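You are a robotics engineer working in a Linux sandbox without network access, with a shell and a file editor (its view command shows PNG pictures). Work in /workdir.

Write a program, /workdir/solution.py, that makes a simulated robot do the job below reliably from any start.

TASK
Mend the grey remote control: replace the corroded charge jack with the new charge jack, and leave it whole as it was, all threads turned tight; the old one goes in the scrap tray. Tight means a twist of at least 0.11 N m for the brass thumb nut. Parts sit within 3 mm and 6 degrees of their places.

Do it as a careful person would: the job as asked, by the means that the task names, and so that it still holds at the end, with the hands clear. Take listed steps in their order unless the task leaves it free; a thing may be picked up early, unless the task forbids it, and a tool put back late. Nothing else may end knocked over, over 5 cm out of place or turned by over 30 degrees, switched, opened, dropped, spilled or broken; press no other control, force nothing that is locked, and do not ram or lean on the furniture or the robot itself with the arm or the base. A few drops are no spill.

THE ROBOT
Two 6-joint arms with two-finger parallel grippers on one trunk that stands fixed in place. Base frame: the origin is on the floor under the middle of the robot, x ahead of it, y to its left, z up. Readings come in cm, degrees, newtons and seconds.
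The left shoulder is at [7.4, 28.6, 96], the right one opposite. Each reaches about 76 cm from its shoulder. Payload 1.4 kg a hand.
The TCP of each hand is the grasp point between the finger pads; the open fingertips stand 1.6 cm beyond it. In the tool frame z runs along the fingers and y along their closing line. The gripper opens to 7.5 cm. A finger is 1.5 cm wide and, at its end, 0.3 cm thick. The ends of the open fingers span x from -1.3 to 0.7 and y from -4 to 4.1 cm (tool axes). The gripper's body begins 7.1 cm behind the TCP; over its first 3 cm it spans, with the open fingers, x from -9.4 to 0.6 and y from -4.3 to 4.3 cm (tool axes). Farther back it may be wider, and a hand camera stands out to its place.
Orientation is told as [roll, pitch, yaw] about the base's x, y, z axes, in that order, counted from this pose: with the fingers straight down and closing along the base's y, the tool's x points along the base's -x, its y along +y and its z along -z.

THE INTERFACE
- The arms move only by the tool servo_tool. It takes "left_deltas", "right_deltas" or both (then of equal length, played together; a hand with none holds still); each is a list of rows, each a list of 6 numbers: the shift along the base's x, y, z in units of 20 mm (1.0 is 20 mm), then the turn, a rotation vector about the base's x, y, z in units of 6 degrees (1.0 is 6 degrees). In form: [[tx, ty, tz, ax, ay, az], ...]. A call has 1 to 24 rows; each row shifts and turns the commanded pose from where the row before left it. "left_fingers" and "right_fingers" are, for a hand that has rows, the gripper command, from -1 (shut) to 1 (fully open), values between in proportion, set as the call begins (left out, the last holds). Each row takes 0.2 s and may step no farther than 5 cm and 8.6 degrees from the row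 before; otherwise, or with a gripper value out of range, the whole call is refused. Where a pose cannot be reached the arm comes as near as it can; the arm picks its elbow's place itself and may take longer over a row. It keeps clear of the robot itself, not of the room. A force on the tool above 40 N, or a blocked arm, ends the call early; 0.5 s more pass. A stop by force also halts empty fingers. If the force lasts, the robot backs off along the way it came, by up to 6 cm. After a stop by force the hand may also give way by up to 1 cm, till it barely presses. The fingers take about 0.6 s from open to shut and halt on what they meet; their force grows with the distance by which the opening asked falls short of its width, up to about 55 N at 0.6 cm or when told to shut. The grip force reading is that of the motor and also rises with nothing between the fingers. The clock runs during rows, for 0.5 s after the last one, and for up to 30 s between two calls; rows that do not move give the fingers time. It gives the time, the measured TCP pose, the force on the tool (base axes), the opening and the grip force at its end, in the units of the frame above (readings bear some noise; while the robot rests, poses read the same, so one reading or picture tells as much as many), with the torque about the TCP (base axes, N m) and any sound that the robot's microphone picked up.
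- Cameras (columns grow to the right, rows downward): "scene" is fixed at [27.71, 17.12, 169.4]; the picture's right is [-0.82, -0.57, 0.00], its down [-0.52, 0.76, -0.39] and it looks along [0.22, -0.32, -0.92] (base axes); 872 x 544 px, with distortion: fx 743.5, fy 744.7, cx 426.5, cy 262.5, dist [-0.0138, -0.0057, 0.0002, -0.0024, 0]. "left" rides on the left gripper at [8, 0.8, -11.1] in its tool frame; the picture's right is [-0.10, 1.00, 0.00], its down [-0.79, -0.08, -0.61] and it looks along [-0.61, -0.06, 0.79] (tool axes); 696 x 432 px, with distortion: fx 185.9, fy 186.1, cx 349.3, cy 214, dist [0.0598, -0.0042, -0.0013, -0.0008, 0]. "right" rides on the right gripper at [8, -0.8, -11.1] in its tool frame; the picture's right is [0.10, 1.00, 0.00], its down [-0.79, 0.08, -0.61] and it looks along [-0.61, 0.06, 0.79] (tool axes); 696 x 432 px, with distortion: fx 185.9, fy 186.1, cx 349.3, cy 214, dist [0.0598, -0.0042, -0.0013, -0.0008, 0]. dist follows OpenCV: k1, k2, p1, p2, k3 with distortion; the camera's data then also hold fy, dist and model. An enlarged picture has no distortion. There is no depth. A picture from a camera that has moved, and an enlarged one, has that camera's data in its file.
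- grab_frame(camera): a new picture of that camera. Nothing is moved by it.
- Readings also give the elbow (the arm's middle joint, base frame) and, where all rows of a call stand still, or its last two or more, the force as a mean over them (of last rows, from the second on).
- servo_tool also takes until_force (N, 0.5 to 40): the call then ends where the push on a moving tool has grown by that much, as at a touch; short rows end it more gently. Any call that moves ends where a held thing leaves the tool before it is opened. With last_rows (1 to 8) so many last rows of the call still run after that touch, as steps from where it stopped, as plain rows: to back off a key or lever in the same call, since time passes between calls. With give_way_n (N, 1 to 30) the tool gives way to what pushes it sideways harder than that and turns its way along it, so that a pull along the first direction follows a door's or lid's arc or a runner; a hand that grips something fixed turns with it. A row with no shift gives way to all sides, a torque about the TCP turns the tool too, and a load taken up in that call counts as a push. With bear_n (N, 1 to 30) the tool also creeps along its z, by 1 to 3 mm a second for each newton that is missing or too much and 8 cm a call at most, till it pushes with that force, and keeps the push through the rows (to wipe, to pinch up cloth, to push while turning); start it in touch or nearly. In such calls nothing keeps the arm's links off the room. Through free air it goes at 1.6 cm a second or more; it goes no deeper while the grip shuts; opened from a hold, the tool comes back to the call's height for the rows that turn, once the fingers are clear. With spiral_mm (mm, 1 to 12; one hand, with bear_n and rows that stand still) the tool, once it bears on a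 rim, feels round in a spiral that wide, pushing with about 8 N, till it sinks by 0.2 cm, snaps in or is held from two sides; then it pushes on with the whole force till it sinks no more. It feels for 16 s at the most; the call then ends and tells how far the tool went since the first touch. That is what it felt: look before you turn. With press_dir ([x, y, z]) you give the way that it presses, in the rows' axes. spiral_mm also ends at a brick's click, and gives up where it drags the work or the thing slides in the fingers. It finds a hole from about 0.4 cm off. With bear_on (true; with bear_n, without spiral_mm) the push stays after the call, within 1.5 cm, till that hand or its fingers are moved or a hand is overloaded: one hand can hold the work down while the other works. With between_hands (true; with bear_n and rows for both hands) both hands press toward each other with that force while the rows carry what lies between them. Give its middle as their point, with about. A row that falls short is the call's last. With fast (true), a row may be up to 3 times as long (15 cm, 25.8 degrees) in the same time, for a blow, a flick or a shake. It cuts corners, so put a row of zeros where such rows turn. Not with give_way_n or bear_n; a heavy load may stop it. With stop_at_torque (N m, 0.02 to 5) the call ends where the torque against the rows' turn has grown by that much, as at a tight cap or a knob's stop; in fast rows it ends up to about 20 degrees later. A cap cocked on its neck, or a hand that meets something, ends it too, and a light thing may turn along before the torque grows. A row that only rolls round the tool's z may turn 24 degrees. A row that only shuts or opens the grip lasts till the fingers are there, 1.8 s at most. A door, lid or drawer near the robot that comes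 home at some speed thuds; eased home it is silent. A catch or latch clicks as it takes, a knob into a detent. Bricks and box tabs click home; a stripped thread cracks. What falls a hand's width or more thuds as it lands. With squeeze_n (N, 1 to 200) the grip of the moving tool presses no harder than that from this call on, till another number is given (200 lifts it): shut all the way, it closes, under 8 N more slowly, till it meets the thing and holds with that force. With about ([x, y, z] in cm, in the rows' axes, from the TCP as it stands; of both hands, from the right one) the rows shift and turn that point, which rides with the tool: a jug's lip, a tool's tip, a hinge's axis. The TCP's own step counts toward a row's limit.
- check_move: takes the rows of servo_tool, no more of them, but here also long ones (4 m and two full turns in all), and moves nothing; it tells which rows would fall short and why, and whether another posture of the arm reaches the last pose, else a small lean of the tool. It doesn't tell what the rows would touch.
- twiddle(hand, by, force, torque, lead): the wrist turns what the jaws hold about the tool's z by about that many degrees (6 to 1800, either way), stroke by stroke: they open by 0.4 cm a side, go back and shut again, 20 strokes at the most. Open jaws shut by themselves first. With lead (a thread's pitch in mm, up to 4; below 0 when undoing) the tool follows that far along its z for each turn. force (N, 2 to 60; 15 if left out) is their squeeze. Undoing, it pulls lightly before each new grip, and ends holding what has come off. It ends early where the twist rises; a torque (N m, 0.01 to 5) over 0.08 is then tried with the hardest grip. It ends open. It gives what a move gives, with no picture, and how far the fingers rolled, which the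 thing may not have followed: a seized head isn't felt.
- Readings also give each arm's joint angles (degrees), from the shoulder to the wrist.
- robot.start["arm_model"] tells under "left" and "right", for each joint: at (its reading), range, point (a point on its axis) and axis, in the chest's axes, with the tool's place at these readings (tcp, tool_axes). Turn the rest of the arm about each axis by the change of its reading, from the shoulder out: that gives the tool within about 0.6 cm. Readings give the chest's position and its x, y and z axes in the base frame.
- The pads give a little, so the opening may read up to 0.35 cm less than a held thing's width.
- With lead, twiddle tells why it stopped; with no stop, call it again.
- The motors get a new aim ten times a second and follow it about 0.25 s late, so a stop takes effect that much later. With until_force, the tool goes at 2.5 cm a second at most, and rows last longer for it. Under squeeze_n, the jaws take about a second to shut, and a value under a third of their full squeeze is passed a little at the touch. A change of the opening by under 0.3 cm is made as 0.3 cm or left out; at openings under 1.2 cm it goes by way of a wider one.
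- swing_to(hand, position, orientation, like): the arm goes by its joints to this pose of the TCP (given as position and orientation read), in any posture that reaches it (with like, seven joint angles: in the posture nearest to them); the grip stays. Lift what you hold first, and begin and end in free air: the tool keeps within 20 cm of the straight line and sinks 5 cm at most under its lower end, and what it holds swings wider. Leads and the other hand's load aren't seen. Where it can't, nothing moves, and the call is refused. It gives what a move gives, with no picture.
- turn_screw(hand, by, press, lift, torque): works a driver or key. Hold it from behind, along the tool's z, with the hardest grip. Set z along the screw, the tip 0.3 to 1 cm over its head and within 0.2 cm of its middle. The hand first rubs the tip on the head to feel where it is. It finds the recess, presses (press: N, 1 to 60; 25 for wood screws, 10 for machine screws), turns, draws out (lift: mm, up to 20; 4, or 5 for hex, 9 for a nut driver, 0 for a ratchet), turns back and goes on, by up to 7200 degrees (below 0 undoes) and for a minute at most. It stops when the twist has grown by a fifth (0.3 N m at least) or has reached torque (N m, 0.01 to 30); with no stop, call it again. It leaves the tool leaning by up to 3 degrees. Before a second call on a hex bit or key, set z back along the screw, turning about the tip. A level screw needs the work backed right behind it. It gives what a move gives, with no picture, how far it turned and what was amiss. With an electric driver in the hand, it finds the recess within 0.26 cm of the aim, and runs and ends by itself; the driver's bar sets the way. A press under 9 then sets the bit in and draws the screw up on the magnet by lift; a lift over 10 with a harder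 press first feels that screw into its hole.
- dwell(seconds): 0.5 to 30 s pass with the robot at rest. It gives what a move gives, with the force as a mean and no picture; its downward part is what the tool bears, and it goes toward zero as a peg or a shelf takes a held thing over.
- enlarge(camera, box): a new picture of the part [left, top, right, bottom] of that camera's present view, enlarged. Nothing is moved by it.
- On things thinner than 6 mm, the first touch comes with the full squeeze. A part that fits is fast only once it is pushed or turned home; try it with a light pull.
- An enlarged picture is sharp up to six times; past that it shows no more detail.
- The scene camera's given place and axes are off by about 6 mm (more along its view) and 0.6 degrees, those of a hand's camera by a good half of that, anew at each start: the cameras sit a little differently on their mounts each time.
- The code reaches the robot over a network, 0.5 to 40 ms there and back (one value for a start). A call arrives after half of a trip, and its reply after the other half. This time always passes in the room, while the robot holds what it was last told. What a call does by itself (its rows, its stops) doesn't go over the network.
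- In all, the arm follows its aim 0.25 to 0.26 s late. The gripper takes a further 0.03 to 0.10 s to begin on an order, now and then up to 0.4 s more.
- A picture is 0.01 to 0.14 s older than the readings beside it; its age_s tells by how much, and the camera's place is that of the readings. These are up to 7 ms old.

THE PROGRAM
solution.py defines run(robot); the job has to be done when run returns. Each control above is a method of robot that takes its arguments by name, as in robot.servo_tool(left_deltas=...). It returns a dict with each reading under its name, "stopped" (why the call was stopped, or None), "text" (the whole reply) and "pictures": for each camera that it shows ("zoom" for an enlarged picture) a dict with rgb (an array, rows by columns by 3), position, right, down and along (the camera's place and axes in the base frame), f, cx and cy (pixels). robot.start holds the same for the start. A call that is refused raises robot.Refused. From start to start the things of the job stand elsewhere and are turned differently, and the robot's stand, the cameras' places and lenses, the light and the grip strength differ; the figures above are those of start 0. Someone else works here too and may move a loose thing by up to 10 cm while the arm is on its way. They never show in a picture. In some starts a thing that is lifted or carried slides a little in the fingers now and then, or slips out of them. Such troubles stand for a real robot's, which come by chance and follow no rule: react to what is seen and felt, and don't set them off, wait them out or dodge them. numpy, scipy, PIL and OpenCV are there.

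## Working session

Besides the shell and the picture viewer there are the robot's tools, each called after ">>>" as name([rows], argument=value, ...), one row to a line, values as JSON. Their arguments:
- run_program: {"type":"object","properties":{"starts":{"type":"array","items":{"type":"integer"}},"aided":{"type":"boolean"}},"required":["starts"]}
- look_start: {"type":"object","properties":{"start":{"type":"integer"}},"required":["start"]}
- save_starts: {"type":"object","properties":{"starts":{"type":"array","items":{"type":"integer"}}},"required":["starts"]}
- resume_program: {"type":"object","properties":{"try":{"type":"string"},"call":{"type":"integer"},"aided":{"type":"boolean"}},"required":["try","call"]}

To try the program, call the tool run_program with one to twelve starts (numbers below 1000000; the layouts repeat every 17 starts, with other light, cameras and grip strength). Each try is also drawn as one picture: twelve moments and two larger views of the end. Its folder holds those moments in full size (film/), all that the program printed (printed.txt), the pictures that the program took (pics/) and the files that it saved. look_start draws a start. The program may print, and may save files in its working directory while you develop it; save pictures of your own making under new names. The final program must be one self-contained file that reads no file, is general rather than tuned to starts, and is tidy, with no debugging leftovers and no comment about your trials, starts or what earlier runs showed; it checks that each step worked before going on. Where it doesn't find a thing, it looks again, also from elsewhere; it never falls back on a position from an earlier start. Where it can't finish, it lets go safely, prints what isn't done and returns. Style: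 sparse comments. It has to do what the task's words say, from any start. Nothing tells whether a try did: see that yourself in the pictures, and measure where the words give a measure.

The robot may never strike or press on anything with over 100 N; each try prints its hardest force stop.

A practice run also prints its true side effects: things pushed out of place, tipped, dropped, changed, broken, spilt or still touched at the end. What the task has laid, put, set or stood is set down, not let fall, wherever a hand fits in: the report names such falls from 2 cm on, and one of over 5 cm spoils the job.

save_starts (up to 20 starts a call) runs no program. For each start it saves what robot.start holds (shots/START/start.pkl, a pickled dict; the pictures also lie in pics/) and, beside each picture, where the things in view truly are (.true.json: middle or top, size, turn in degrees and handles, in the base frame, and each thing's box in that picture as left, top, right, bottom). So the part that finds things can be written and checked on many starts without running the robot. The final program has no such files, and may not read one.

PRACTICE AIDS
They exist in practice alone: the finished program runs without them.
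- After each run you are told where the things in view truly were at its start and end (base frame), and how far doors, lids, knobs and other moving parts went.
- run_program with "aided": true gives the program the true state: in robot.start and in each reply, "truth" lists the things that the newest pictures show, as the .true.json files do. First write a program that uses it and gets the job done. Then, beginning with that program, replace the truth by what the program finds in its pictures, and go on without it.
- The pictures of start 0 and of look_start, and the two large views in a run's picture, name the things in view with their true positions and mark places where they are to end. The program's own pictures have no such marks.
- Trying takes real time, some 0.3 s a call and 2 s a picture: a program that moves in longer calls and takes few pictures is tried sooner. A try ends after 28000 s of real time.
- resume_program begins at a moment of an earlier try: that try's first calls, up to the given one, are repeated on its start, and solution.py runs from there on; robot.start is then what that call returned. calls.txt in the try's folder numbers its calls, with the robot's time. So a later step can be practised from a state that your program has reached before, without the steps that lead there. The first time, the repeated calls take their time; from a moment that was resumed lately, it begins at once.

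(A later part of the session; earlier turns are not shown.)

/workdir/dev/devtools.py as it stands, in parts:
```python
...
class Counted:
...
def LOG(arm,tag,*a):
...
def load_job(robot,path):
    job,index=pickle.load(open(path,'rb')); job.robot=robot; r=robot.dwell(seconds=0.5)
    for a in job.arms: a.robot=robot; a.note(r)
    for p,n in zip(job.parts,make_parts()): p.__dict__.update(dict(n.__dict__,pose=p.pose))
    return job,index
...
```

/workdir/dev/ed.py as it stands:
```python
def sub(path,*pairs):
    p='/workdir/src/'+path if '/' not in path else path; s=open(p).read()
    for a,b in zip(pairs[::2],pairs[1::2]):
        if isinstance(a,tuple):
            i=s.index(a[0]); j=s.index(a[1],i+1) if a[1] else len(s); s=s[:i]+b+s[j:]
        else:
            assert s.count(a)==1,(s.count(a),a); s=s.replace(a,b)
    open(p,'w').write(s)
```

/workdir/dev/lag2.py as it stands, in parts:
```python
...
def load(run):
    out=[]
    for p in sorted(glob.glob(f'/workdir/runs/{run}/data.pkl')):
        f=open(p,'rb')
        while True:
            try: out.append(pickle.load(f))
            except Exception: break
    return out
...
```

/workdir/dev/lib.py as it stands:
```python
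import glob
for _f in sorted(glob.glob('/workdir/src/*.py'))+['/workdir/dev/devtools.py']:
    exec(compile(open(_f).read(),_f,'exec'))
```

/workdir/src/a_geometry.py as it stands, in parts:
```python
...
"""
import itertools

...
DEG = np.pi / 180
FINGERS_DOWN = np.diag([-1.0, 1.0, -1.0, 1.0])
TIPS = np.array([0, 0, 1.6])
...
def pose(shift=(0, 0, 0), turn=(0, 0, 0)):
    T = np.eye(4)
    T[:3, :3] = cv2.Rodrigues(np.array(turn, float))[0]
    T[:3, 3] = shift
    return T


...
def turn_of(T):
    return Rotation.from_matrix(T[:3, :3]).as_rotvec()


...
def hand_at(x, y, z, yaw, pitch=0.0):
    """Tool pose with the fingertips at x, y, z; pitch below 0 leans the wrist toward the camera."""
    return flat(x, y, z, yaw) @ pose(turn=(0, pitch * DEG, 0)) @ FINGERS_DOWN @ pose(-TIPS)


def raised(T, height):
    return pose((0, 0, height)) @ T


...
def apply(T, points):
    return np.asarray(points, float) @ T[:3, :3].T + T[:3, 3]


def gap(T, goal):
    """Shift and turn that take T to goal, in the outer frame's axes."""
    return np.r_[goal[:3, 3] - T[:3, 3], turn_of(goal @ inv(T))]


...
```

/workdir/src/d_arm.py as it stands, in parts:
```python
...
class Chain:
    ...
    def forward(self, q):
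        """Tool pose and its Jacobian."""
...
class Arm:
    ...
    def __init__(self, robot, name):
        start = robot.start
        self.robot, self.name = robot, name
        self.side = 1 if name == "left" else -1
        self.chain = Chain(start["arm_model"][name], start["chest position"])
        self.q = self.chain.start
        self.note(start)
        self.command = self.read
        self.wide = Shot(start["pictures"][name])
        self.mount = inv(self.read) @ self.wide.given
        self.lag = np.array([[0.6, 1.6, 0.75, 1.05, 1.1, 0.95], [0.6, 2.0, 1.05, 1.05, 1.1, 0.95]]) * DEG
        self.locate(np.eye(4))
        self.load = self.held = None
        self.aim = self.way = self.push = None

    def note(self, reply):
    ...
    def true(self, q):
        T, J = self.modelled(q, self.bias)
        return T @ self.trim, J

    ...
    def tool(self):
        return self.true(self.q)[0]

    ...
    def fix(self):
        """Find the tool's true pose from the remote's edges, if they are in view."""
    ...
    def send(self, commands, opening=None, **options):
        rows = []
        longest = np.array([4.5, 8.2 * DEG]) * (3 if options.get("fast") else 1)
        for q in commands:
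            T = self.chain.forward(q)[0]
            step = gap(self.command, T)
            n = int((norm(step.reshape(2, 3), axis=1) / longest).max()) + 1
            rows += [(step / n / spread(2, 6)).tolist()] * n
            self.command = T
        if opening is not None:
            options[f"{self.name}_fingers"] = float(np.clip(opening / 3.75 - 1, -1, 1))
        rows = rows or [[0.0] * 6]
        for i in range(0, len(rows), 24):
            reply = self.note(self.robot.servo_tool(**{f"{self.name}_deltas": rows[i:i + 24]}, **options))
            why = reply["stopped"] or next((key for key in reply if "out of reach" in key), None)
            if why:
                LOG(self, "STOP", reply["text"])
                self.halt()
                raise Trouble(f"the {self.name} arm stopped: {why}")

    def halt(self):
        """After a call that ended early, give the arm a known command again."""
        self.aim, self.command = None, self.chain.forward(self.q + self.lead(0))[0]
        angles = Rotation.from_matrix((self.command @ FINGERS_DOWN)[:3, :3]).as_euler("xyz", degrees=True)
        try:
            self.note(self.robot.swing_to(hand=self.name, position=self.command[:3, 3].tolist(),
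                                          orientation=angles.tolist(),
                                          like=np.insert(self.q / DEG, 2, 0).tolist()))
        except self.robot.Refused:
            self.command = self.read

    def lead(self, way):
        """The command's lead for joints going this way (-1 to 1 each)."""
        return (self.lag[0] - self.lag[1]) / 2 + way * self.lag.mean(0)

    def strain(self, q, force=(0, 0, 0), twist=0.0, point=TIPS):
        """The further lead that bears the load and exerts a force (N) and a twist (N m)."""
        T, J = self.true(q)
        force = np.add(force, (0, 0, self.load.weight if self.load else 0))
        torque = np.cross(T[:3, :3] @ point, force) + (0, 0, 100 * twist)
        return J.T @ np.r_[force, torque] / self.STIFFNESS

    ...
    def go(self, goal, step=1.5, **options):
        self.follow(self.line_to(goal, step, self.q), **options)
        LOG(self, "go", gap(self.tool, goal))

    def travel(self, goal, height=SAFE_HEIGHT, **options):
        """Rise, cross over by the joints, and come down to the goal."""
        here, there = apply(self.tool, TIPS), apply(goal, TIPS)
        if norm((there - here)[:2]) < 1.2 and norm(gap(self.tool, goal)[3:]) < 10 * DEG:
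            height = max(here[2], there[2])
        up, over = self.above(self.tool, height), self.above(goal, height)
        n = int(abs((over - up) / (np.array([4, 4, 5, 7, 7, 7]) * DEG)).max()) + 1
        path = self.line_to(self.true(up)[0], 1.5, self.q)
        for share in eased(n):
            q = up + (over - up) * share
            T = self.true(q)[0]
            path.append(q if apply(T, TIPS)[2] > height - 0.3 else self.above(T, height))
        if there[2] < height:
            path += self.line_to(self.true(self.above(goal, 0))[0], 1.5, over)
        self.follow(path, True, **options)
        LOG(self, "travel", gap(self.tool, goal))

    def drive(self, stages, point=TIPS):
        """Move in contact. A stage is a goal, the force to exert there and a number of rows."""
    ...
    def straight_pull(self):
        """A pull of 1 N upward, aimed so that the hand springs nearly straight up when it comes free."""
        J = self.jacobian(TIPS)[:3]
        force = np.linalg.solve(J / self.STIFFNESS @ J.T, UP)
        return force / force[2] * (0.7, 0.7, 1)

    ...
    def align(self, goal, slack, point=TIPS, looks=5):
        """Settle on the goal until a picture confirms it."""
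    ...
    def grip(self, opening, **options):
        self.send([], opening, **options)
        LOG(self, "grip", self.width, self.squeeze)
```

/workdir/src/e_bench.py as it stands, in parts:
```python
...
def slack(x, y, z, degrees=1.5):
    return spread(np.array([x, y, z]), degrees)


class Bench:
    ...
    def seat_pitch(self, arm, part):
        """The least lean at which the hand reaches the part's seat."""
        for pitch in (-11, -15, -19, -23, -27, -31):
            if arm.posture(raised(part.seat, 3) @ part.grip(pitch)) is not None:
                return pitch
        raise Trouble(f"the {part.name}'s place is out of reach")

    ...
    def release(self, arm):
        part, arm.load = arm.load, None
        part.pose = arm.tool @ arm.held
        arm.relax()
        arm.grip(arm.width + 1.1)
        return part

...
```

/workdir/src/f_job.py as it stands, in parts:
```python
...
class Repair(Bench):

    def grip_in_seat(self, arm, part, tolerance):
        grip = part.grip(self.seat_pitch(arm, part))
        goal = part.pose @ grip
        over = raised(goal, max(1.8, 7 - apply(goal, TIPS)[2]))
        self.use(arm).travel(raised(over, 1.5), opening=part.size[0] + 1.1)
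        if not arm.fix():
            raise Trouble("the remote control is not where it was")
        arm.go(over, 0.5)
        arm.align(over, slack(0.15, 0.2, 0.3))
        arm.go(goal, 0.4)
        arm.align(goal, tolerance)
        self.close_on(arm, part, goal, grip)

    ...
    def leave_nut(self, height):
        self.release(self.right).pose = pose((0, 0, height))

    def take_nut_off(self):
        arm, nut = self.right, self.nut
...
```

View /tmp/k.png

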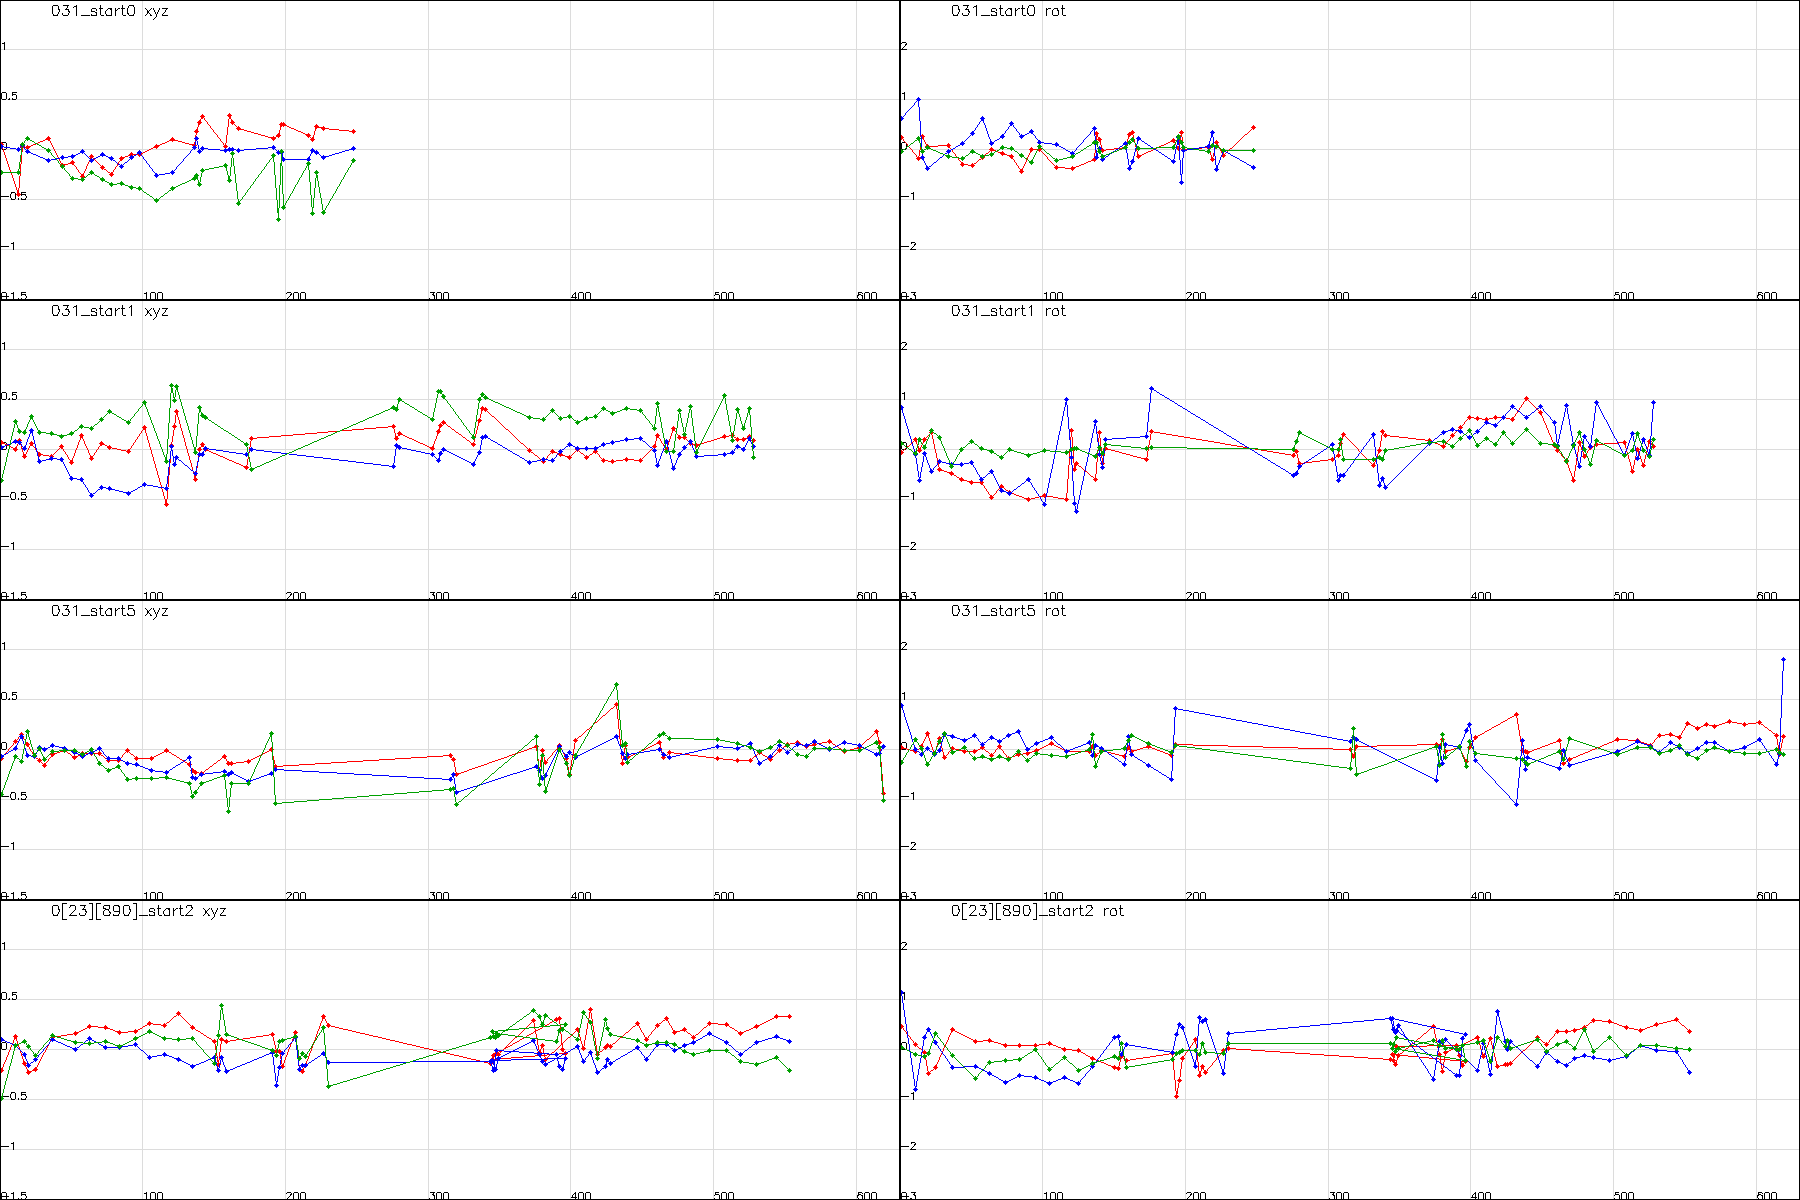

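```bash
cd /workdir && cat > /tmp/e2.py <<'EOF'
import sys; sys.path.insert(0,'/workdir/dev')
from ed import sub
sub('d_arm.py',
'''                LOG(self, "STOP", reply["text"])
                self.halt()
''','''                LOG(self, "STOP", why, self.force, self.width, self.heard)
                self.command = self.read
                self.anchor()
''',
('    def halt(self):','    def lead(self'),'''    def anchor(self):
        """Set the command outright, where the hand is: summed rows drift, and a stop loses it."""
        self.aim, T = None, self.chain.forward(self.q + self.lead(0) + self.strain(self.q))[0]
        angles = Rotation.from_matrix((T @ FINGERS_DOWN)[:3, :3]).as_euler("xyz", degrees=True)
        with contextlib.suppress(self.robot.Refused):
            before = self.read  # LOG
            self.note(self.robot.swing_to(hand=self.name, position=T[:3, 3].tolist(), orientation=angles.tolist(),
                                          like=np.insert(self.q / DEG, 2, 0).tolist()))
            LOG(self, "anchor", gap(before, self.read), self.reply["stopped"] or "")
            self.command = T

''',
'''        here, there = apply(self.tool, TIPS), apply(goal, TIPS)
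''','''        self.anchor()
        here, there = apply(self.tool, TIPS), apply(goal, TIPS)
''',
'LOG(self, "go", gap(self.tool, goal))','LOG(self, "go", gap(self.tool, goal), self.heard)',
'LOG(self, "travel", gap(self.tool, goal))','LOG(self, "travel", gap(self.tool, goal), self.heard)',
'LOG(self, "grip", self.width, self.squeeze)','LOG(self, "grip", self.width, self.squeeze, self.heard)',
'[[0.6, 1.6, 0.75, 1.05, 1.1, 0.95], [0.6, 2.0, 1.05, 1.05, 1.1, 0.95]]','[[0.6, 1.5, 0.8, 1.25, 1.1, 0.95], [0.65, 1.9, 1.15, 1.25, 1.1, 0.95]]')
sub('a_geometry.py','import itertools','import contextlib\nimport itertools')
sub('f_job.py','''        self.release(self.right).pose = pose((0, 0, height))
''','''        self.release(self.right).pose = pose((0, 0, height))
        self.right.anchor()
''')
EOF
python /tmp/e2.py; cat > solution.py <<'EOF'
import sys; sys.path.insert(0,'/workdir/dev')
from lib import *
def run(robot):
    robot=Counted(robot,159); job,_=load_job(robot,'/workdir/runs/031_start0/job159.pkl'); R=job.right
    R.lag=np.array([[0.6, 1.5, 0.8, 1.25, 1.1, 0.95], [0.65, 1.9, 1.15, 1.25, 1.1, 0.95]])*DEG
    job.grip_in_seat(R,job.pack,slack(.1,.2,.1))
    def T(tag):
        R.fix(); t=robot.truth; print(tag,(R.tool@R.held)[:3,3],R.force,R.heard,[(t[k]['centre'],t[k]['tilt']) for k in('yellow battery pack','grey remote control')])
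    T('0'); start=R.tool; up=R.straight_pull(); print(up); b,tr=R.bias,R.trim
    for pull in (0,1,2,3,4,5,6,7,0):
        R.bias,R.trim=b,tr
        R.drive([(start,pull*up,3)]); T(pull)
EOF
```

```text
(no output)
```

>>> resume_program(try="031_start0", call=159, aided=true)

```text
start 0: the program ran to its end; ended at 316 s after 48 calls; force stops 0; side effects: mend pack is still touched; picture: runs/036_start0/film.png
truly, at the start (base frame, cm): yellow battery pack middle [46.9, -7.0, 81.5], turned -90.0 degrees; red pack clamp middle [46.9, -13.3, 82.4], turned -90.0 degrees; new charge jack middle [43.1, 4.7, 75.9], turned 171.0 degrees; brass thumb nut middle [46.9, -15.4, 83.2], turned -90.0 degrees; scrap tray top [53.6, 10.2, 75.6], turned 58.0 degrees; grey remote control middle [52.9, -11.2, 79.4], turned -90.0 degrees; repair board middle [52.5, -13.2, 76.2], turned -90.0 degrees; scrap tray middle [53.6, 10.2, 76.1], turned 58.0 degrees
truly, at the end (base frame, cm): yellow battery pack middle [46.8, -7.2, 81.5], turned -90.0 degrees; red pack clamp middle [47.2, -31.0, 76.1], turned -90.0 degrees; new charge jack middle [43.1, 4.7, 75.9], turned 171.0 degrees; brass thumb nut middle [40.8, -31.0, 75.9], turned 37.0 degrees; scrap tray top [53.6, 10.2, 75.6], turned 58.0 degrees; grey remote control middle [52.9, -11.3, 79.4], turned -90.0 degrees; repair board middle [52.5, -13.2, 76.2], turned -90.0 degrees; scrap tray middle [53.6, 10.2, 76.1], turned 58.0 degrees; repair leaflet middle [79.4, -8.0, 87.3], turned -88.0 degrees; brown carton right bottom flap middle [60.2, 44.5, 74.4], turned to -0.0 degrees (shut 90.0, open 0.0); brown carton back bottom flap middle [59.8, 47.5, 75.1], turned to 0.0 degrees (shut 90.0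, open 0.0); red tape gun middle [72.3, 25.9, 76.9], turned 2.0 degrees
truly, parts that move: brown carton right bottom flap turns from 90 (shut) to 0 (open) degrees: -0 at the start, -0 to -0 on the way, -0 at the end; brown carton back bottom flap turns from 90 (shut) to 0 (open) degrees: 0 at the start, 0 to 0 on the way, 0 at the end; brown carton right wall turns from 90 (shut) to 0 (open) degrees: 2 at the start, 2 to 2 on the way, 2 at the end
0 [-0.01  8.36  4.92] [-0.3  0.6  0.5]  [([46.8, -7.2, 81.5], 0), ([52.9, -11.3, 79.4], 0)]
[-0.13 -0.07  1.  ]
0 [-0.02  8.37  4.92] [-2.6 -2.  -1. ]  [([46.8, -7.2, 81.5], 0), ([52.9, -11.3, 79.4], 0)]
1 [-0.02  8.37  4.92] [-2.6 -0.6 -2.2]  [([46.8, -7.2, 81.5], 0), ([52.9, -11.3, 79.4], 0)]
2 [-0.01  8.36  4.93] [-1.4 -0.2 -1.5]  [([46.8, -7.2, 81.5], 0), ([52.9, -11.3, 79.4], 0)]
3 [-0.01  8.37  4.92] [-0.3  1.  -2.1]  [([46.8, -7.2, 81.5], 0), ([52.9, -11.3, 79.4], 0)]
4 [-0.01  8.37  4.92] [ 1.7  2.  -1.2]  [([46.8, -7.2, 81.5], 0), ([52.9, -11.3, 79.4], 0)]
5 [-0.01  8.37  4.93] [ 0.9  0.2 -3.4]  [([46.8, -7.2, 81.5], 0), ([52.9, -11.3, 79.4], 0)]
6 [-0.01  8.36  4.92] [ 0.6  1.  -3.3]  [([46.8, -7.2, 81.5], 0), ([52.9, -11.3, 79.4], 0)]
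7 [-0.02  8.37  4.92] [-0.9 -0.7 -4.4]  [([46.8, -7.2, 81.5], 0), ([52.9, -11.3, 79.4], 0)]
0 [-0.01  8.37  4.92] [-1.  -0.4 -2.3]  [([46.8, -7.2, 81.5], 0), ([52.9, -11.3, 79.4], 0)]
```

```bash
cd /workdir && cat runs/036_start0/log.txt | cut -c1-160
```

```text
161 r anchor [0.00 0.00 0.00 -0.00 -0.00 -0.00] 
163 r travel [0.14 -0.02 -0.11 0.10 -0.18 0.09] 
164 r fix [-0.14 0.38 -0.05 0.03 -0.03 -0.06] 0.89 298
165 r go [0.01 0.09 0.26 0.18 -0.31 0.32] 
166 r fix [-0.05 -0.07 -0.00 0.11 0.08 0.01] 0.84 270
167 r go [-0.01 0.07 -0.14 -0.19 0.13 -0.28] 
168 r fix [-0.03 -0.02 0.10 -0.04 0.07 -0.07] 0.80 243
169 r nudge [-0.15 0.05 -0.25 -0.47 0.44 -0.13] [0.00 0.31 0.00 -0.26 -0.22 0.00] [-0.06 0.01 -0.04 -0.32 -0.04 0.02]
170 r nudge [0.02 0.09 0.20 -0.29 -0.21 0.33] [0.00 0.33 0.00 0.00 -0.31 0.36] [-0.00 0.55 0.08 -0.06 -0.14 0.48]
171 r nudge [0.08 0.01 0.16 -0.49 -0.32 0.23] [0.00 -0.27 0.00 0.00 -0.14 0.00] [0.03 -0.05 -0.03 0.07 -0.24 -0.04]
172 r fix [0.01 -0.04 -0.07 0.08 -0.01 0.05] 0.77 229
173 r nudge [0.07 0.03 0.23 -0.32 -0.20 -0.12] [0.00 -0.31 0.00 0.00 0.27 -0.22] [0.02 -0.05 0.07 -0.06 0.21 -0.28]
174 r nudge [-0.03 0.14 0.22 -0.12 -0.09 -0.02] [0.00 -0.30 0.00 0.00 0.10 0.00] [-0.09 0.11 -0.20 0.11 0.22 -0.02]
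175 r nudge [0.02 0.04 0.17 -0.62 -0.32 -0.01] [0.00 -0.29 0.00 0.00 -0.35 0.24] [-0.08 -0.11 0.05 -0.01 -0.55 -0.01]
176 r fix [0.07 -0.06 -0.03 0.02 -0.06 0.14] 0.79 233
177 r nudge [0.07 0.01 0.18 -0.27 -0.10 -0.25] [0.00 -0.24 0.00 0.00 0.27 0.00] [0.09 -0.05 0.08 -0.06 0.36 -0.04]
178 r nudge [-0.10 -0.07 -0.39 -0.61 0.57 -0.19] [0.00 -0.24 0.00 0.00 0.13 0.00] [0.00 -0.69 -0.12 0.06 0.07 0.06]
179 r nudge [-0.03 0.02 0.27 -0.27 -0.09 -0.15] [0.00 0.52 0.00 0.00 0.00 0.00] [-0.09 0.93 -0.08 -0.10 -0.07 -0.04]
180 r fix [0.02 0.01 0.02 -0.00 -0.01 0.01] 0.80 232
181 r nudge [0.13 0.08 0.24 -0.05 -0.47 -0.25] [0.00 -0.34 0.00 0.26 0.00 0.00] [0.04 0.03 -0.09 0.50 -0.02 -0.06]
182 r nudge [-0.15 -0.10 -0.18 -0.60 0.47 -0.21] [0.00 -0.32 0.00 -0.18 0.00 0.00] [0.02 -0.63 0.13 -0.60 0.03 0.05]
183 r nudge [-0.02 -0.05 -0.16 -0.37 0.10 -0.21] [0.00 0.24 0.00 0.29 0.00 0.00] [0.03 0.15 -0.23 0.51 0.00 0.04]
184 r fix [-0.04 0.04 0.05 -0.06 0.11 -0.06] 0.82 246
185 r nudge [-0.09 0.06 -0.21 -0.59 0.14 -0.03] [0.00 0.27 0.00 0.00 0.00 0.14] [-0.12 -0.07 0.11 -0.08 -0.09 -0.00]
186 r nudge [-0.03 -0.05 -0.18 -0.88 -0.07 -0.03] [0.00 0.28 0.00 0.00 -0.21 0.00] [0.00 0.07 -0.05 0.00 -0.36 0.04]
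187 r nudge [-0.02 0.07 0.01 -0.43 -0.13 0.31] [0.00 0.24 0.00 0.00 0.16 0.11] [0.02 0.22 0.04 -0.04 0.38 0.33]
188 r grip 2.81 32.50 
189 r fix [0.06 -0.06 -0.00 0.12 -0.03 0.06] 0.80 231
190 r drive [-0.02 -0.02 0.06 0.00 0.00 -0.00] [-0.00 -0.00 0.00] [-2.60 -2.00 -1.00] 2.81 
191 r fix [0.01 0.02 -0.07 -0.04 0.04 -0.01] 0.82 239
192 r drive [-0.01 -0.02 0.10 0.00 0.00 -0.00] [-0.13 -0.07 1.00] [-2.60 -0.60 -2.20] 2.81 
193 r fix [0.00 0.01 -0.11 -0.01 0.02 0.00] 0.81 237
194 r drive [0.00 -0.03 0.12 0.00 0.00 -0.00] [-0.26 -0.13 2.00] [-1.40 -0.20 -1.50] 2.81 
195 r fix [0.01 -0.01 -0.12 -0.00 0.01 0.01] 0.81 236
196 r drive [0.00 -0.03 0.16 0.00 0.00 -0.00] [-0.39 -0.20 3.00] [-0.30 1.00 -2.10] 2.81 
197 r fix [0.00 -0.00 -0.17 -0.01 0.02 -0.01] 0.81 235
198 r drive [0.00 0.01 0.18 0.01 -0.09 0.08] [-0.52 -0.26 4.00] [1.70 2.00 -1.20] 2.81 
199 r fix [-0.05 -0.01 -0.17 0.07 0.00 -0.10] 0.81 234
200 r drive [-0.02 0.00 0.20 0.01 0.00 0.10] [-0.65 -0.33 5.00] [0.90 0.20 -3.40] 2.81 
201 r fix [-0.04 0.02 -0.20 -0.02 0.01 -0.10] 0.80 232
202 r drive [0.00 -0.01 0.22 0.00 -0.10 -0.02] [-0.78 -0.39 6.00] [0.60 1.00 -3.30] 2.81 
203 r fix [-0.04 -0.01 -0.22 0.08 0.00 0.01] 0.80 233
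204 r drive [-0.03 0.00 0.23 -0.00 -0.00 0.00] [-0.92 -0.46 7.00] [-0.90 -0.70 -4.40] 2.81 
205 r fix [-0.05 0.03 -0.23 -0.00 0.01 0.00] 0.81 236
206 r drive [-0.01 0.03 0.07 0.01 0.00 0.10] [-0.00 -0.00 0.00] [-1.00 -0.40 -2.30] 2.81 
207 r fix [-0.03 0.01 -0.08 -0.05 0.03 -0.12] 0.84 243
```

```bash
cd /workdir && sed -i 's/for pull in (0,1,2,3,4,5,6,7,0)/for pull in (7,8,9,10,11,12,13,14,15,16,0)/; s/slack(.1,.2,.1)/slack(.12,.3,.2)/' solution.py
```

```text
(no output)
```

>>> resume_program(try="031_start0", call=159, aided=true)

```text
start 0: the program ran to its end; ended at 303 s after 39 calls; force stops 0; side effects: mend pack is still touched; picture: runs/037_start0/film.png
truly, at the start (base frame, cm): yellow battery pack middle [46.9, -7.0, 81.5], turned -90.0 degrees; red pack clamp middle [46.9, -13.3, 82.4], turned -90.0 degrees; new charge jack middle [43.1, 4.7, 75.9], turned 171.0 degrees; brass thumb nut middle [46.9, -15.4, 83.2], turned -90.0 degrees; scrap tray top [53.6, 10.2, 75.6], turned 58.0 degrees; grey remote control middle [52.9, -11.2, 79.4], turned -90.0 degrees; repair board middle [52.5, -13.2, 76.2], turned -90.0 degrees; scrap tray middle [53.6, 10.2, 76.1], turned 58.0 degrees
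truly, at the end (base frame, cm): yellow battery pack middle [47.0, -7.2, 82.4], turned -90.0 degrees; red pack clamp middle [47.2, -31.0, 76.1], turned -90.0 degrees; new charge jack middle [43.1, 4.7, 75.9], turned 171.0 degrees; brass thumb nut middle [40.8, -31.0, 75.9], turned 37.0 degrees; scrap tray top [53.6, 10.2, 75.6], turned 58.0 degrees; grey remote control middle [52.9, -11.3, 79.8], turned -90.0 degrees; repair board middle [52.5, -13.2, 76.2], turned -90.0 degrees; scrap tray middle [53.6, 10.2, 76.1], turned 58.0 degrees; repair leaflet middle [79.4, -8.0, 87.3], turned -88.0 degrees; brown carton right bottom flap middle [60.2, 44.5, 74.4], turned to -0.0 degrees (shut 90.0, open 0.0); brown carton back bottom flap middle [59.8, 47.5, 75.1], turned to 0.0 degrees (shut 90.0, open 0.0); red tape gun middle [72.3, 25.9, 76.9], turned 2.0 degrees
truly, parts that move: brown carton right bottom flap turns from 90 (shut) to 0 (open) degrees: -0 at the start, -0 to -0 on the way, -0 at the end; brown carton back bottom flap turns from 90 (shut) to 0 (open) degrees: 0 at the start, 0 to 0 on the way, 0 at the end
0 [-0.    8.3   4.89] [2.5 0.9 4. ]  [([46.8, -7.2, 81.5], 0), ([52.8, -11.3, 79.4], 0)]
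[-0.13 -0.07  1.  ]
7 [-0.    8.3   4.89] [-1.1 -0.9 -4.5]  [([46.8, -7.2, 81.5], 0), ([52.8, -11.3, 79.4], 0)]
8 [-0.    8.3   4.89] [ 2.1  1.  -5.7]  [([46.8, -7.2, 81.5], 0), ([52.8, -11.3, 79.4], 0)]
9 [-0.    8.3   4.89] [ 0.3  1.  -6.7]  [([46.8, -7.2, 81.5], 0), ([52.8, -11.3, 79.4], 0)]
10 [0.   8.3  4.89] [ 2.3  0.9 -7. ]  [([46.8, -7.2, 81.5], 0), ([52.8, -11.3, 79.4], 0)]
11 [-0.   8.3  4.9] [ 0.8  0.1 -6.5]  [([46.8, -7.2, 81.5], 0), ([52.8, -11.3, 79.4], 0)]
12 [-0.    8.3   4.89] [ 3.3  0.8 -7.9]  [([46.8, -7.2, 81.5], 0), ([52.8, -11.3, 79.4], 0)]
13 [-0.    8.3   4.89] [ 1.6  1.1 -9.9]  [([46.8, -7.2, 81.5], 0), ([52.8, -11.3, 79.4], 0)]
14 [-0.08  8.16  5.14] [ 2.3  1.1 -7.6]  [([46.9, -7.2, 82.0], 0), ([52.9, -11.3, 79.6], 2)]
15 [-0.09  8.15  5.15] [ 0.6 -0.8 -8.7]  [([46.9, -7.2, 82.1], 0), ([52.9, -11.3, 79.7], 2)]
16 [0.03 8.29 5.05] [ 3.7  0.7 -7.3]  [([47.0, -7.2, 82.6], 1), ([53.0, -11.3, 79.9], 4)]
0 [0.03 8.3  5.08] [-1.5 -1.  -3.5]  [([47.0, -7.2, 82.4], 1), ([52.9, -11.3, 79.8], 3)]
```

```bash
cd /workdir && cat > solution.py <<'EOF'
import sys; sys.path.insert(0,'/workdir/dev')
from lib import *
def run(robot):
    robot=Counted(robot,159); job,_=load_job(robot,'/workdir/runs/031_start0/job159.pkl'); R=job.right
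    R.lag=np.array([[0.6, 1.5, 0.8, 1.25, 1.1, 0.95], [0.65, 1.9, 1.15, 1.25, 1.1, 0.95]])*DEG
    job.grip_in_seat(R,job.pack,slack(.12,.3,.2))
    R.fix(); start=R.tool; st=R.bias,R.trim,R.bias_doubt
    def T(tag):
        a=(R.tool@R.held)[:3,3]; R.fix(); t=robot.truth; P=R.tool@R.held; print(tag,a,P[:3,3],turn_of(P)/DEG,R.heard,[(t[k]['centre'],t[k]['tilt']) for k in('yellow battery pack','grey remote control')])
        R.bias,R.trim,R.bias_doubt=st
    T('0'); R.go(raised(start,1),.25); T('up')
    for d in ((0,.3),(0,-.3),(0,.3),(0,-.3),(.3,0),(-.3,0),(0,0)):
        R.go(pose((*d,1))@start,.25); T(d)
EOF
```

```text
(no output)
```

>>> resume_program(try="031_start0", call=159, aided=true)

```text
start 0: the program ran to its end; ended at 306 s after 31 calls; force stops 0; side effects: mend pack is still touched; picture: runs/038_start0/film.png
truly, at the start (base frame, cm): yellow battery pack middle [46.9, -7.0, 81.5], turned -90.0 degrees; red pack clamp middle [46.9, -13.3, 82.4], turned -90.0 degrees; new charge jack middle [43.1, 4.7, 75.9], turned 171.0 degrees; brass thumb nut middle [46.9, -15.4, 83.2], turned -90.0 degrees; scrap tray top [53.6, 10.2, 75.6], turned 58.0 degrees; grey remote control middle [52.9, -11.2, 79.4], turned -90.0 degrees; repair board middle [52.5, -13.2, 76.2], turned -90.0 degrees; scrap tray middle [53.6, 10.2, 76.1], turned 58.0 degrees
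truly, at the end (base frame, cm): yellow battery pack middle [46.8, -7.2, 81.8], turned -90.0 degrees; red pack clamp middle [47.2, -31.0, 76.1], turned -90.0 degrees; new charge jack middle [43.1, 4.7, 75.9], turned 171.0 degrees; brass thumb nut middle [40.8, -31.0, 75.9], turned 37.0 degrees; scrap tray top [53.6, 10.2, 75.6], turned 58.0 degrees; grey remote control middle [52.9, -11.4, 79.4], turned -90.0 degrees; repair board middle [52.5, -13.2, 76.2], turned -90.0 degrees; scrap tray middle [53.6, 10.2, 76.1], turned 58.0 degrees; repair leaflet middle [79.4, -8.0, 87.3], turned -88.0 degrees; brown carton right bottom flap middle [60.2, 44.5, 74.4], turned to -0.0 degrees (shut 90.0, open 0.0); brown carton back bottom flap middle [59.8, 47.5, 75.1], turned to 0.0 degrees (shut 90.0, open 0.0); red tape gun middle [72.3, 25.9, 76.9], turned 2.0 degrees
truly, parts that move: brown carton right bottom flap turns from 90 (shut) to 0 (open) degrees: -0 at the start, -0 to -0 on the way, -0 at the end; brown carton back bottom flap turns from 90 (shut) to 0 (open) degrees: 0 at the start, 0 to 0 on the way, 0 at the end
0 [0.02 8.31 4.9 ] [0.02 8.31 4.9 ] [ 0.04 -0.29 -0.23]  [([46.9, -7.2, 81.5], 0), ([52.9, -11.3, 79.4], 0)]
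up [0.04 8.25 5.2 ] [0.02 8.3  4.92] [-0.02 -0.84 -0.29]  [([46.9, -7.2, 81.7], 0), ([52.9, -11.4, 79.5], 1)]
(0, 0.3) [0.02 8.35 5.54] [0.03 8.3  4.97] [-0.12 -2.25 -0.3 ]  [([46.9, -7.2, 82.0], 0), ([52.9, -11.3, 79.7], 2)]
(0, -0.3) [0.08 8.11 5.32] [-0.    8.29  4.98] [-0.02 -1.03 -0.06]  [([46.9, -7.2, 81.8], 0), ([52.9, -11.4, 79.5], 1)]
(0, 0.3) [0.06 8.34 5.76] [0.03 8.3  5.05] [-0.12 -2.94 -0.1 ]  [([47.0, -7.2, 82.3], 0), ([52.9, -11.4, 79.7], 3)]
(0, -0.3) [0.06 8.18 5.33] [0.   8.3  5.07] [ 0.14 -0.5  -0.  ]  [([46.8, -7.2, 81.8], 0), ([52.9, -11.4, 79.5], 1)]
(0.3, 0) [0.04 8.18 5.3 ] [0.01 8.29 5.13] [-0.36  0.73 -0.03]  [([46.8, -7.2, 81.8], 1), ([52.9, -11.4, 79.4], 0)]
(-0.3, 0) [0.01 8.29 5.32] [0.01 8.3  5.13] [ 0.01 -0.34 -0.01]  [([46.8, -7.2, 81.8], 0), ([52.9, -11.4, 79.4], 0)]
(0, 0) [-0.03  8.21  5.28] [0.01 8.3  5.13] [ 0.   -0.36 -0.  ]  [([46.8, -7.2, 81.8], 0), ([52.9, -11.4, 79.4], 0)]
```

```bash
cd /workdir && python - <<'EOF'
import json,glob,collections
c=collections.defaultdict(set)
for f in sorted(glob.glob('shots/*/pics/*.true.json')):
    d=json.load(open(f)); L=d if isinstance(d,list) else d.get('things',d)
    for t in L:
        if isinstance(t,dict) and 'size' in t and any(k in t['name'] for k in('pack','jack','nut','remote','tray','board')): c[t['name'],tuple(t['size'])].add(f.split('/')[1])
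for k,v in c.items(): print(k,len(v))
EOF
python dev/show.py 038 "tag=='fix'" 2 0.9 
```

```text
('yellow battery pack', (10.0, 2.8, 2.8)) 17
('red pack clamp', (9.8, 1.8, 1.8)) 17
('new charge jack', (2.2, 1.5, 1.4)) 17
('brass thumb nut', (1.8, 1.8, 1.4)) 17
('scrap tray', (8.0, 6.0)) 17
('grey remote control', (19.0, 17.4, 7.8)) 17
('repair board', (57.6, 30.0, 4.5)) 17
('scrap tray', (9.0, 7.0, 1.8)) 17
('corroded charge jack', (2.2, 1.5, 1.4)) 2
14 [164, 166, 169, 171, 173, 174, 176, 178, 180, 182, 184, 186, 188, 190]
```

```bash
cd /workdir && python dev/show.py 038,031_start5 "tag=='fix' and n in (164,190,161,182)" 2 1.3
```

```text
5 [164, 182, 190, 161, 182]
```

View /tmp/k.png

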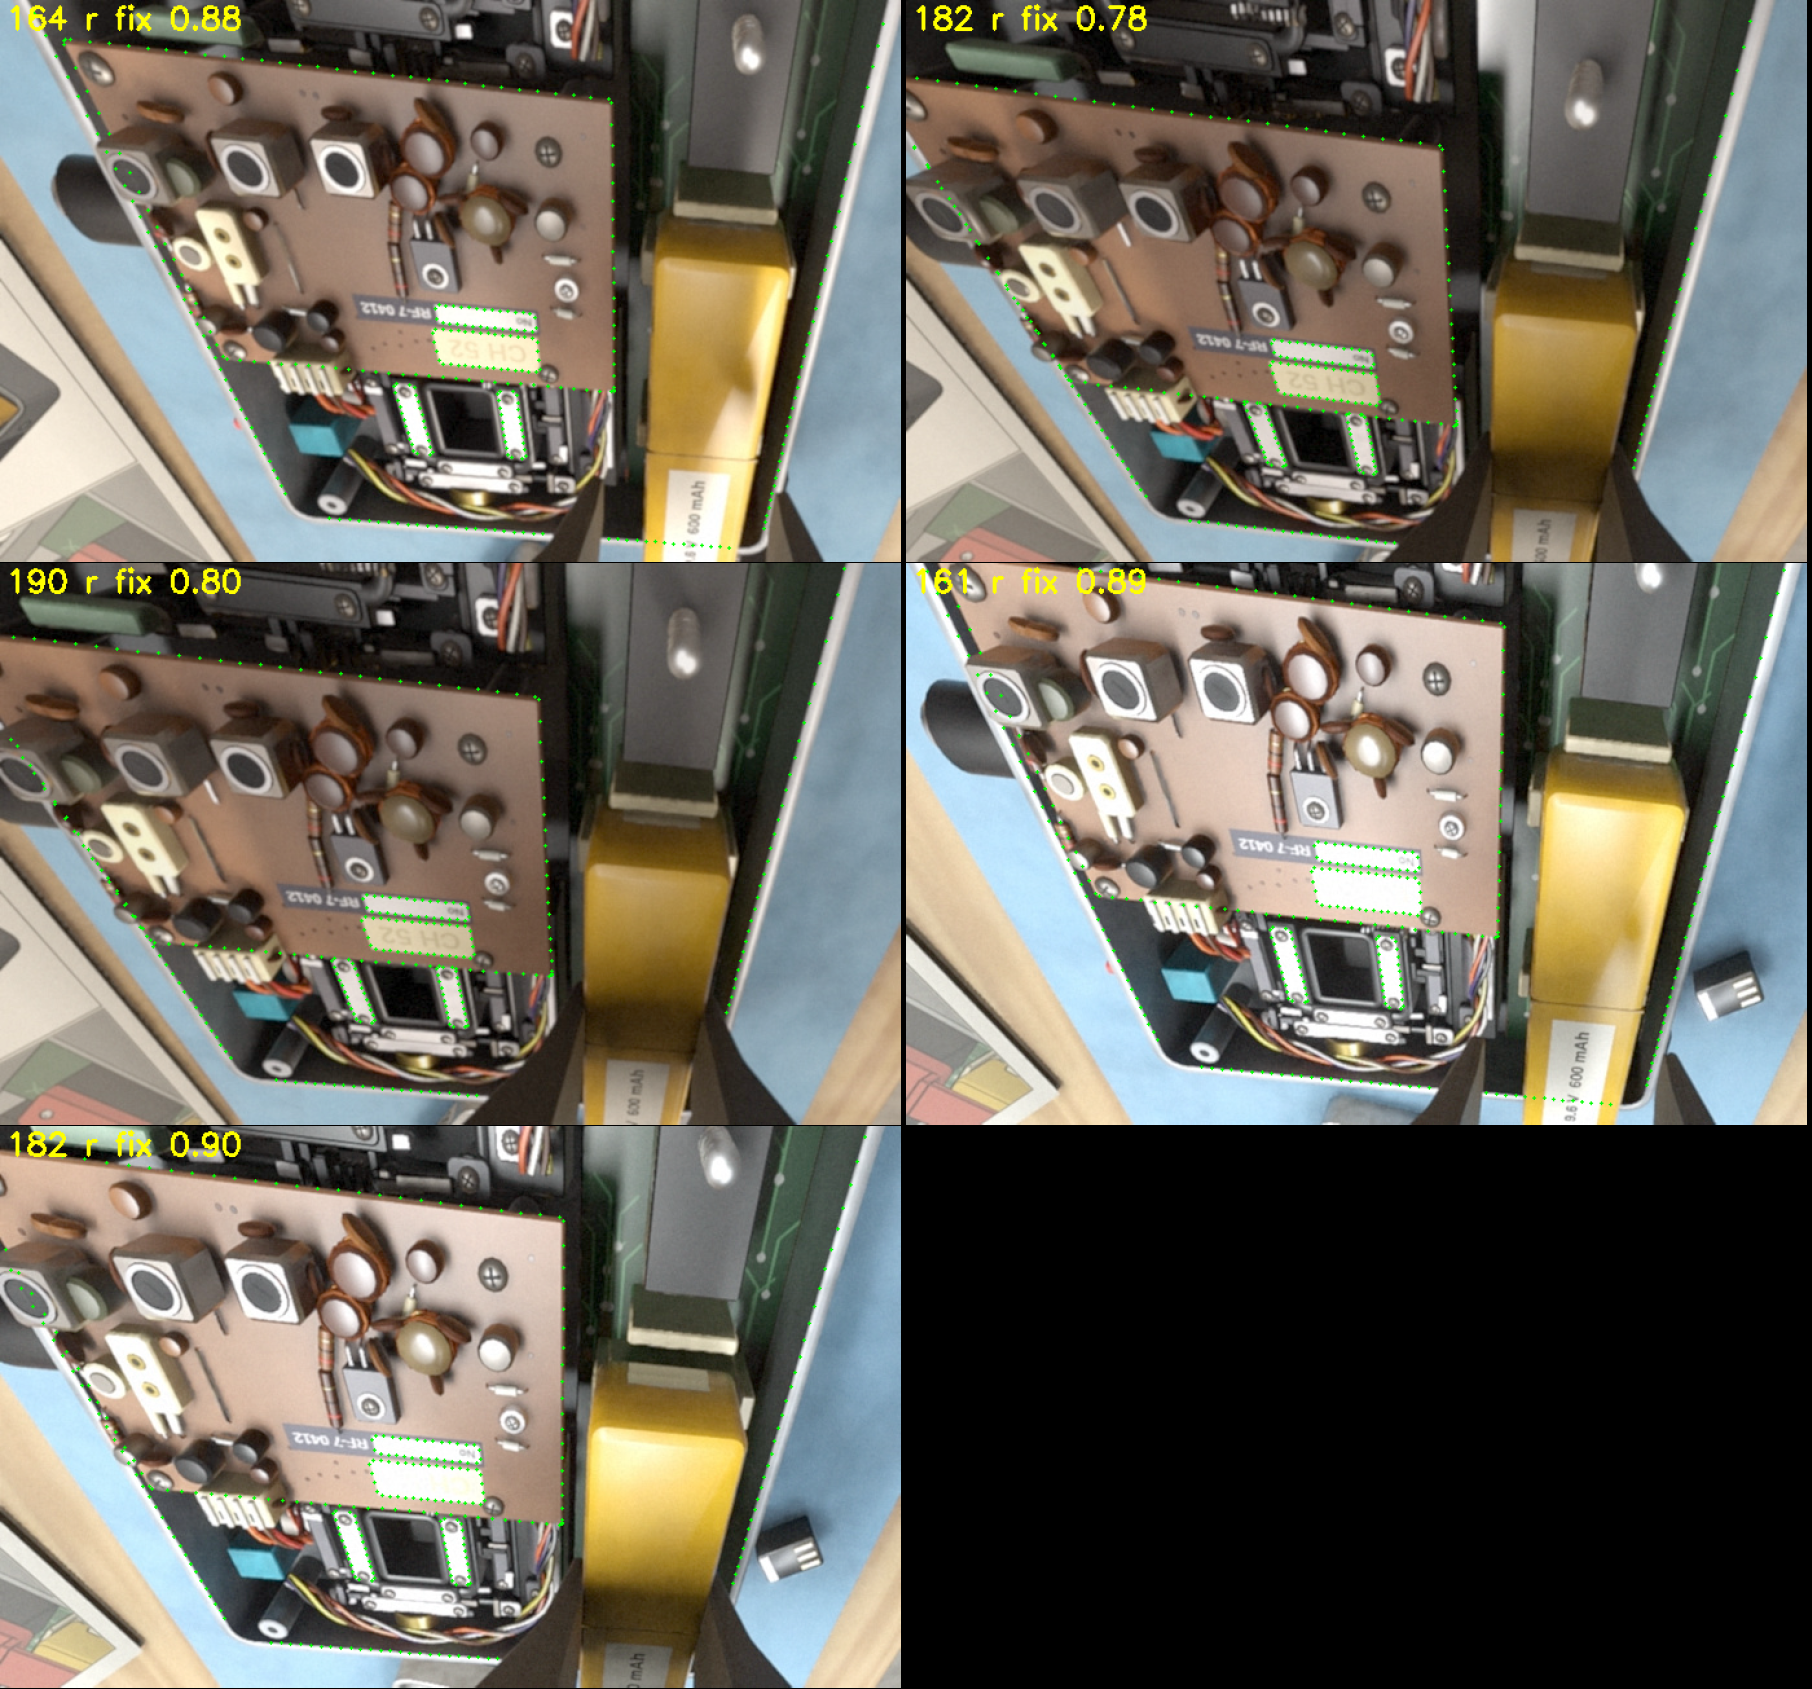

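```bash
cd /workdir && cat > /tmp/e3.py <<'EOF'
import sys; sys.path.insert(0,'/workdir/dev')
from ed import sub
sub('f_job.py',
'''    def grip_in_seat(self, arm, part, tolerance):
        grip = part.grip(self.seat_pitch(arm, part))
''','''    def grip_in_seat(self, arm, part, tolerance, grip=None):
        grip = part.grip(self.seat_pitch(arm, part)) if grip is None else grip
''')
EOF
python /tmp/e3.py; cat > solution.py <<'EOF'
import sys; sys.path.insert(0,'/workdir/dev')
from lib import *
def run(robot):
    robot=Counted(robot,159); job,_=load_job(robot,'/workdir/runs/031_start0/job159.pkl'); left,right=job.arms; self=job
    right.lag=np.array([[0.6, 1.5, 0.8, 1.25, 1.1, 0.95], [0.65, 1.9, 1.15, 1.25, 1.1, 0.95]])*DEG
    job.grip_in_seat(left,job.pack,slack(.12,.3,.2),hand_at(0,0.6,1.55,-90,-27))
    press = pose((0.4, 1.6, 6.3), (27 * DEG, 0, 0)) @ hand_at(0, 0, 0, 0, -11)
    corner, force = (0.55, 0, 1.55), np.array([0, 8, -22])
    self.resting.discard(right)
    right.travel(pose((0, -4, 5.5)) @ press, opening=0)
    right.fix()
    right.go(raised(press, 2.8))
    right.align(raised(press, 2.8), slack(0.2, 0.2, 0.3, 2))
    right.go(press, 0.4)
    right.drive([(press, force, 8)], corner)
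    R=left; R.grip(0,squeeze_n=200)
    R.fix(); start=R.tool; st=R.bias,R.trim,R.bias_doubt; up=R.straight_pull(); print(up)
    def T(tag):
        a=(R.tool@R.held)[:3,3]; R.fix(); t=robot.truth; P=R.tool@R.held; print(tag,a,P[:3,3],turn_of(P)/DEG,R.force[2],R.heard,[(t[k]['centre'],t[k]['tilt']) for k in('yellow battery pack','grey remote control')])
        R.bias,R.trim,R.bias_doubt=st; return P[2,3]
    for pull in range(8,36,2):
        R.drive([(start,pull*up,3)])
        if T(pull)>6.3: break
EOF
```

```text
(no output)
```

>>> resume_program(try="031_start0", call=159, aided=true)

```text
start 0: the program ran to its end; ended at 331 s after 51 calls; force stops 0; side effects: mend case is still touched; mend pack is still touched; picture: runs/039_start0/film.png
truly, at the start (base frame, cm): yellow battery pack middle [46.9, -7.0, 81.5], turned -90.0 degrees; red pack clamp middle [46.9, -13.3, 82.4], turned -90.0 degrees; new charge jack middle [43.1, 4.7, 75.9], turned 171.0 degrees; brass thumb nut middle [46.9, -15.4, 83.2], turned -90.0 degrees; scrap tray top [53.6, 10.2, 75.6], turned 58.0 degrees; grey remote control middle [52.9, -11.2, 79.4], turned -90.0 degrees; repair board middle [52.5, -13.2, 76.2], turned -90.0 degrees; scrap tray middle [53.6, 10.2, 76.1], turned 58.0 degrees
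truly, at the end (base frame, cm): yellow battery pack middle [47.2, -7.8, 85.3], turned -90.0 degrees; red pack clamp middle [47.2, -31.0, 76.1], turned -90.0 degrees; new charge jack middle [43.1, 4.7, 75.9], turned 171.0 degrees; brass thumb nut middle [40.8, -31.0, 75.9], turned 37.0 degrees; corroded charge jack middle [46.8, -3.1, 79.1], turned -90.0 degrees; scrap tray top [53.6, 10.2, 75.6], turned 58.0 degrees; grey remote control middle [52.8, -11.2, 79.3], turned -90.0 degrees; repair board middle [52.5, -13.2, 76.2], turned -90.0 degrees; scrap tray middle [53.6, 10.2, 76.1], turned 58.0 degrees; repair leaflet middle [79.4, -8.0, 87.3], turned -88.0 degrees; red tape gun middle [72.3, 25.9, 76.9], turned 2.0 degrees
truly, parts that move: brown carton right bottom flap turns from 90 (shut) to 0 (open) degrees: -0 at the start, -0 to -0 on the way, -0 at the end; brown carton back bottom flap turns from 90 (shut) to 0 (open) degrees: 0 at the start, 0 to 0 on the way, 0 at the end
[-0.18  0.25  1.  ]
8 [0.06 8.31 5.21] [-0.02  8.31  5.05] [ 0.16  0.37 -0.05] -4.8  [([46.8, -7.1, 81.5], 0), ([52.8, -11.3, 79.3], 0)]
10 [0.11 8.39 5.39] [-0.04  8.31  5.16] [ 0.21  0.42 -0.03] -8.6  [([46.8, -7.1, 81.6], 0), ([52.8, -11.3, 79.2], 0)]
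12 [0.12 8.4  5.51] [-0.04  8.31  5.23] [ 0.23  0.41 -0.02] -6.2  [([46.8, -7.1, 81.7], 0), ([52.8, -11.3, 79.3], 0)]
14 [0.16 8.41 5.75] [-0.04  8.32  5.44] [ 0.25  0.45 -0.  ] -9.1  [([46.8, -7.1, 82.0], 0), ([52.8, -11.2, 79.3], 0)]
16 [0.63 7.66 8.95] [0.43 7.56 8.78] [-2.43 -1.45  0.02] -3.6  [([47.2, -7.8, 85.3], 3), ([52.8, -11.2, 79.3], 0)]
```

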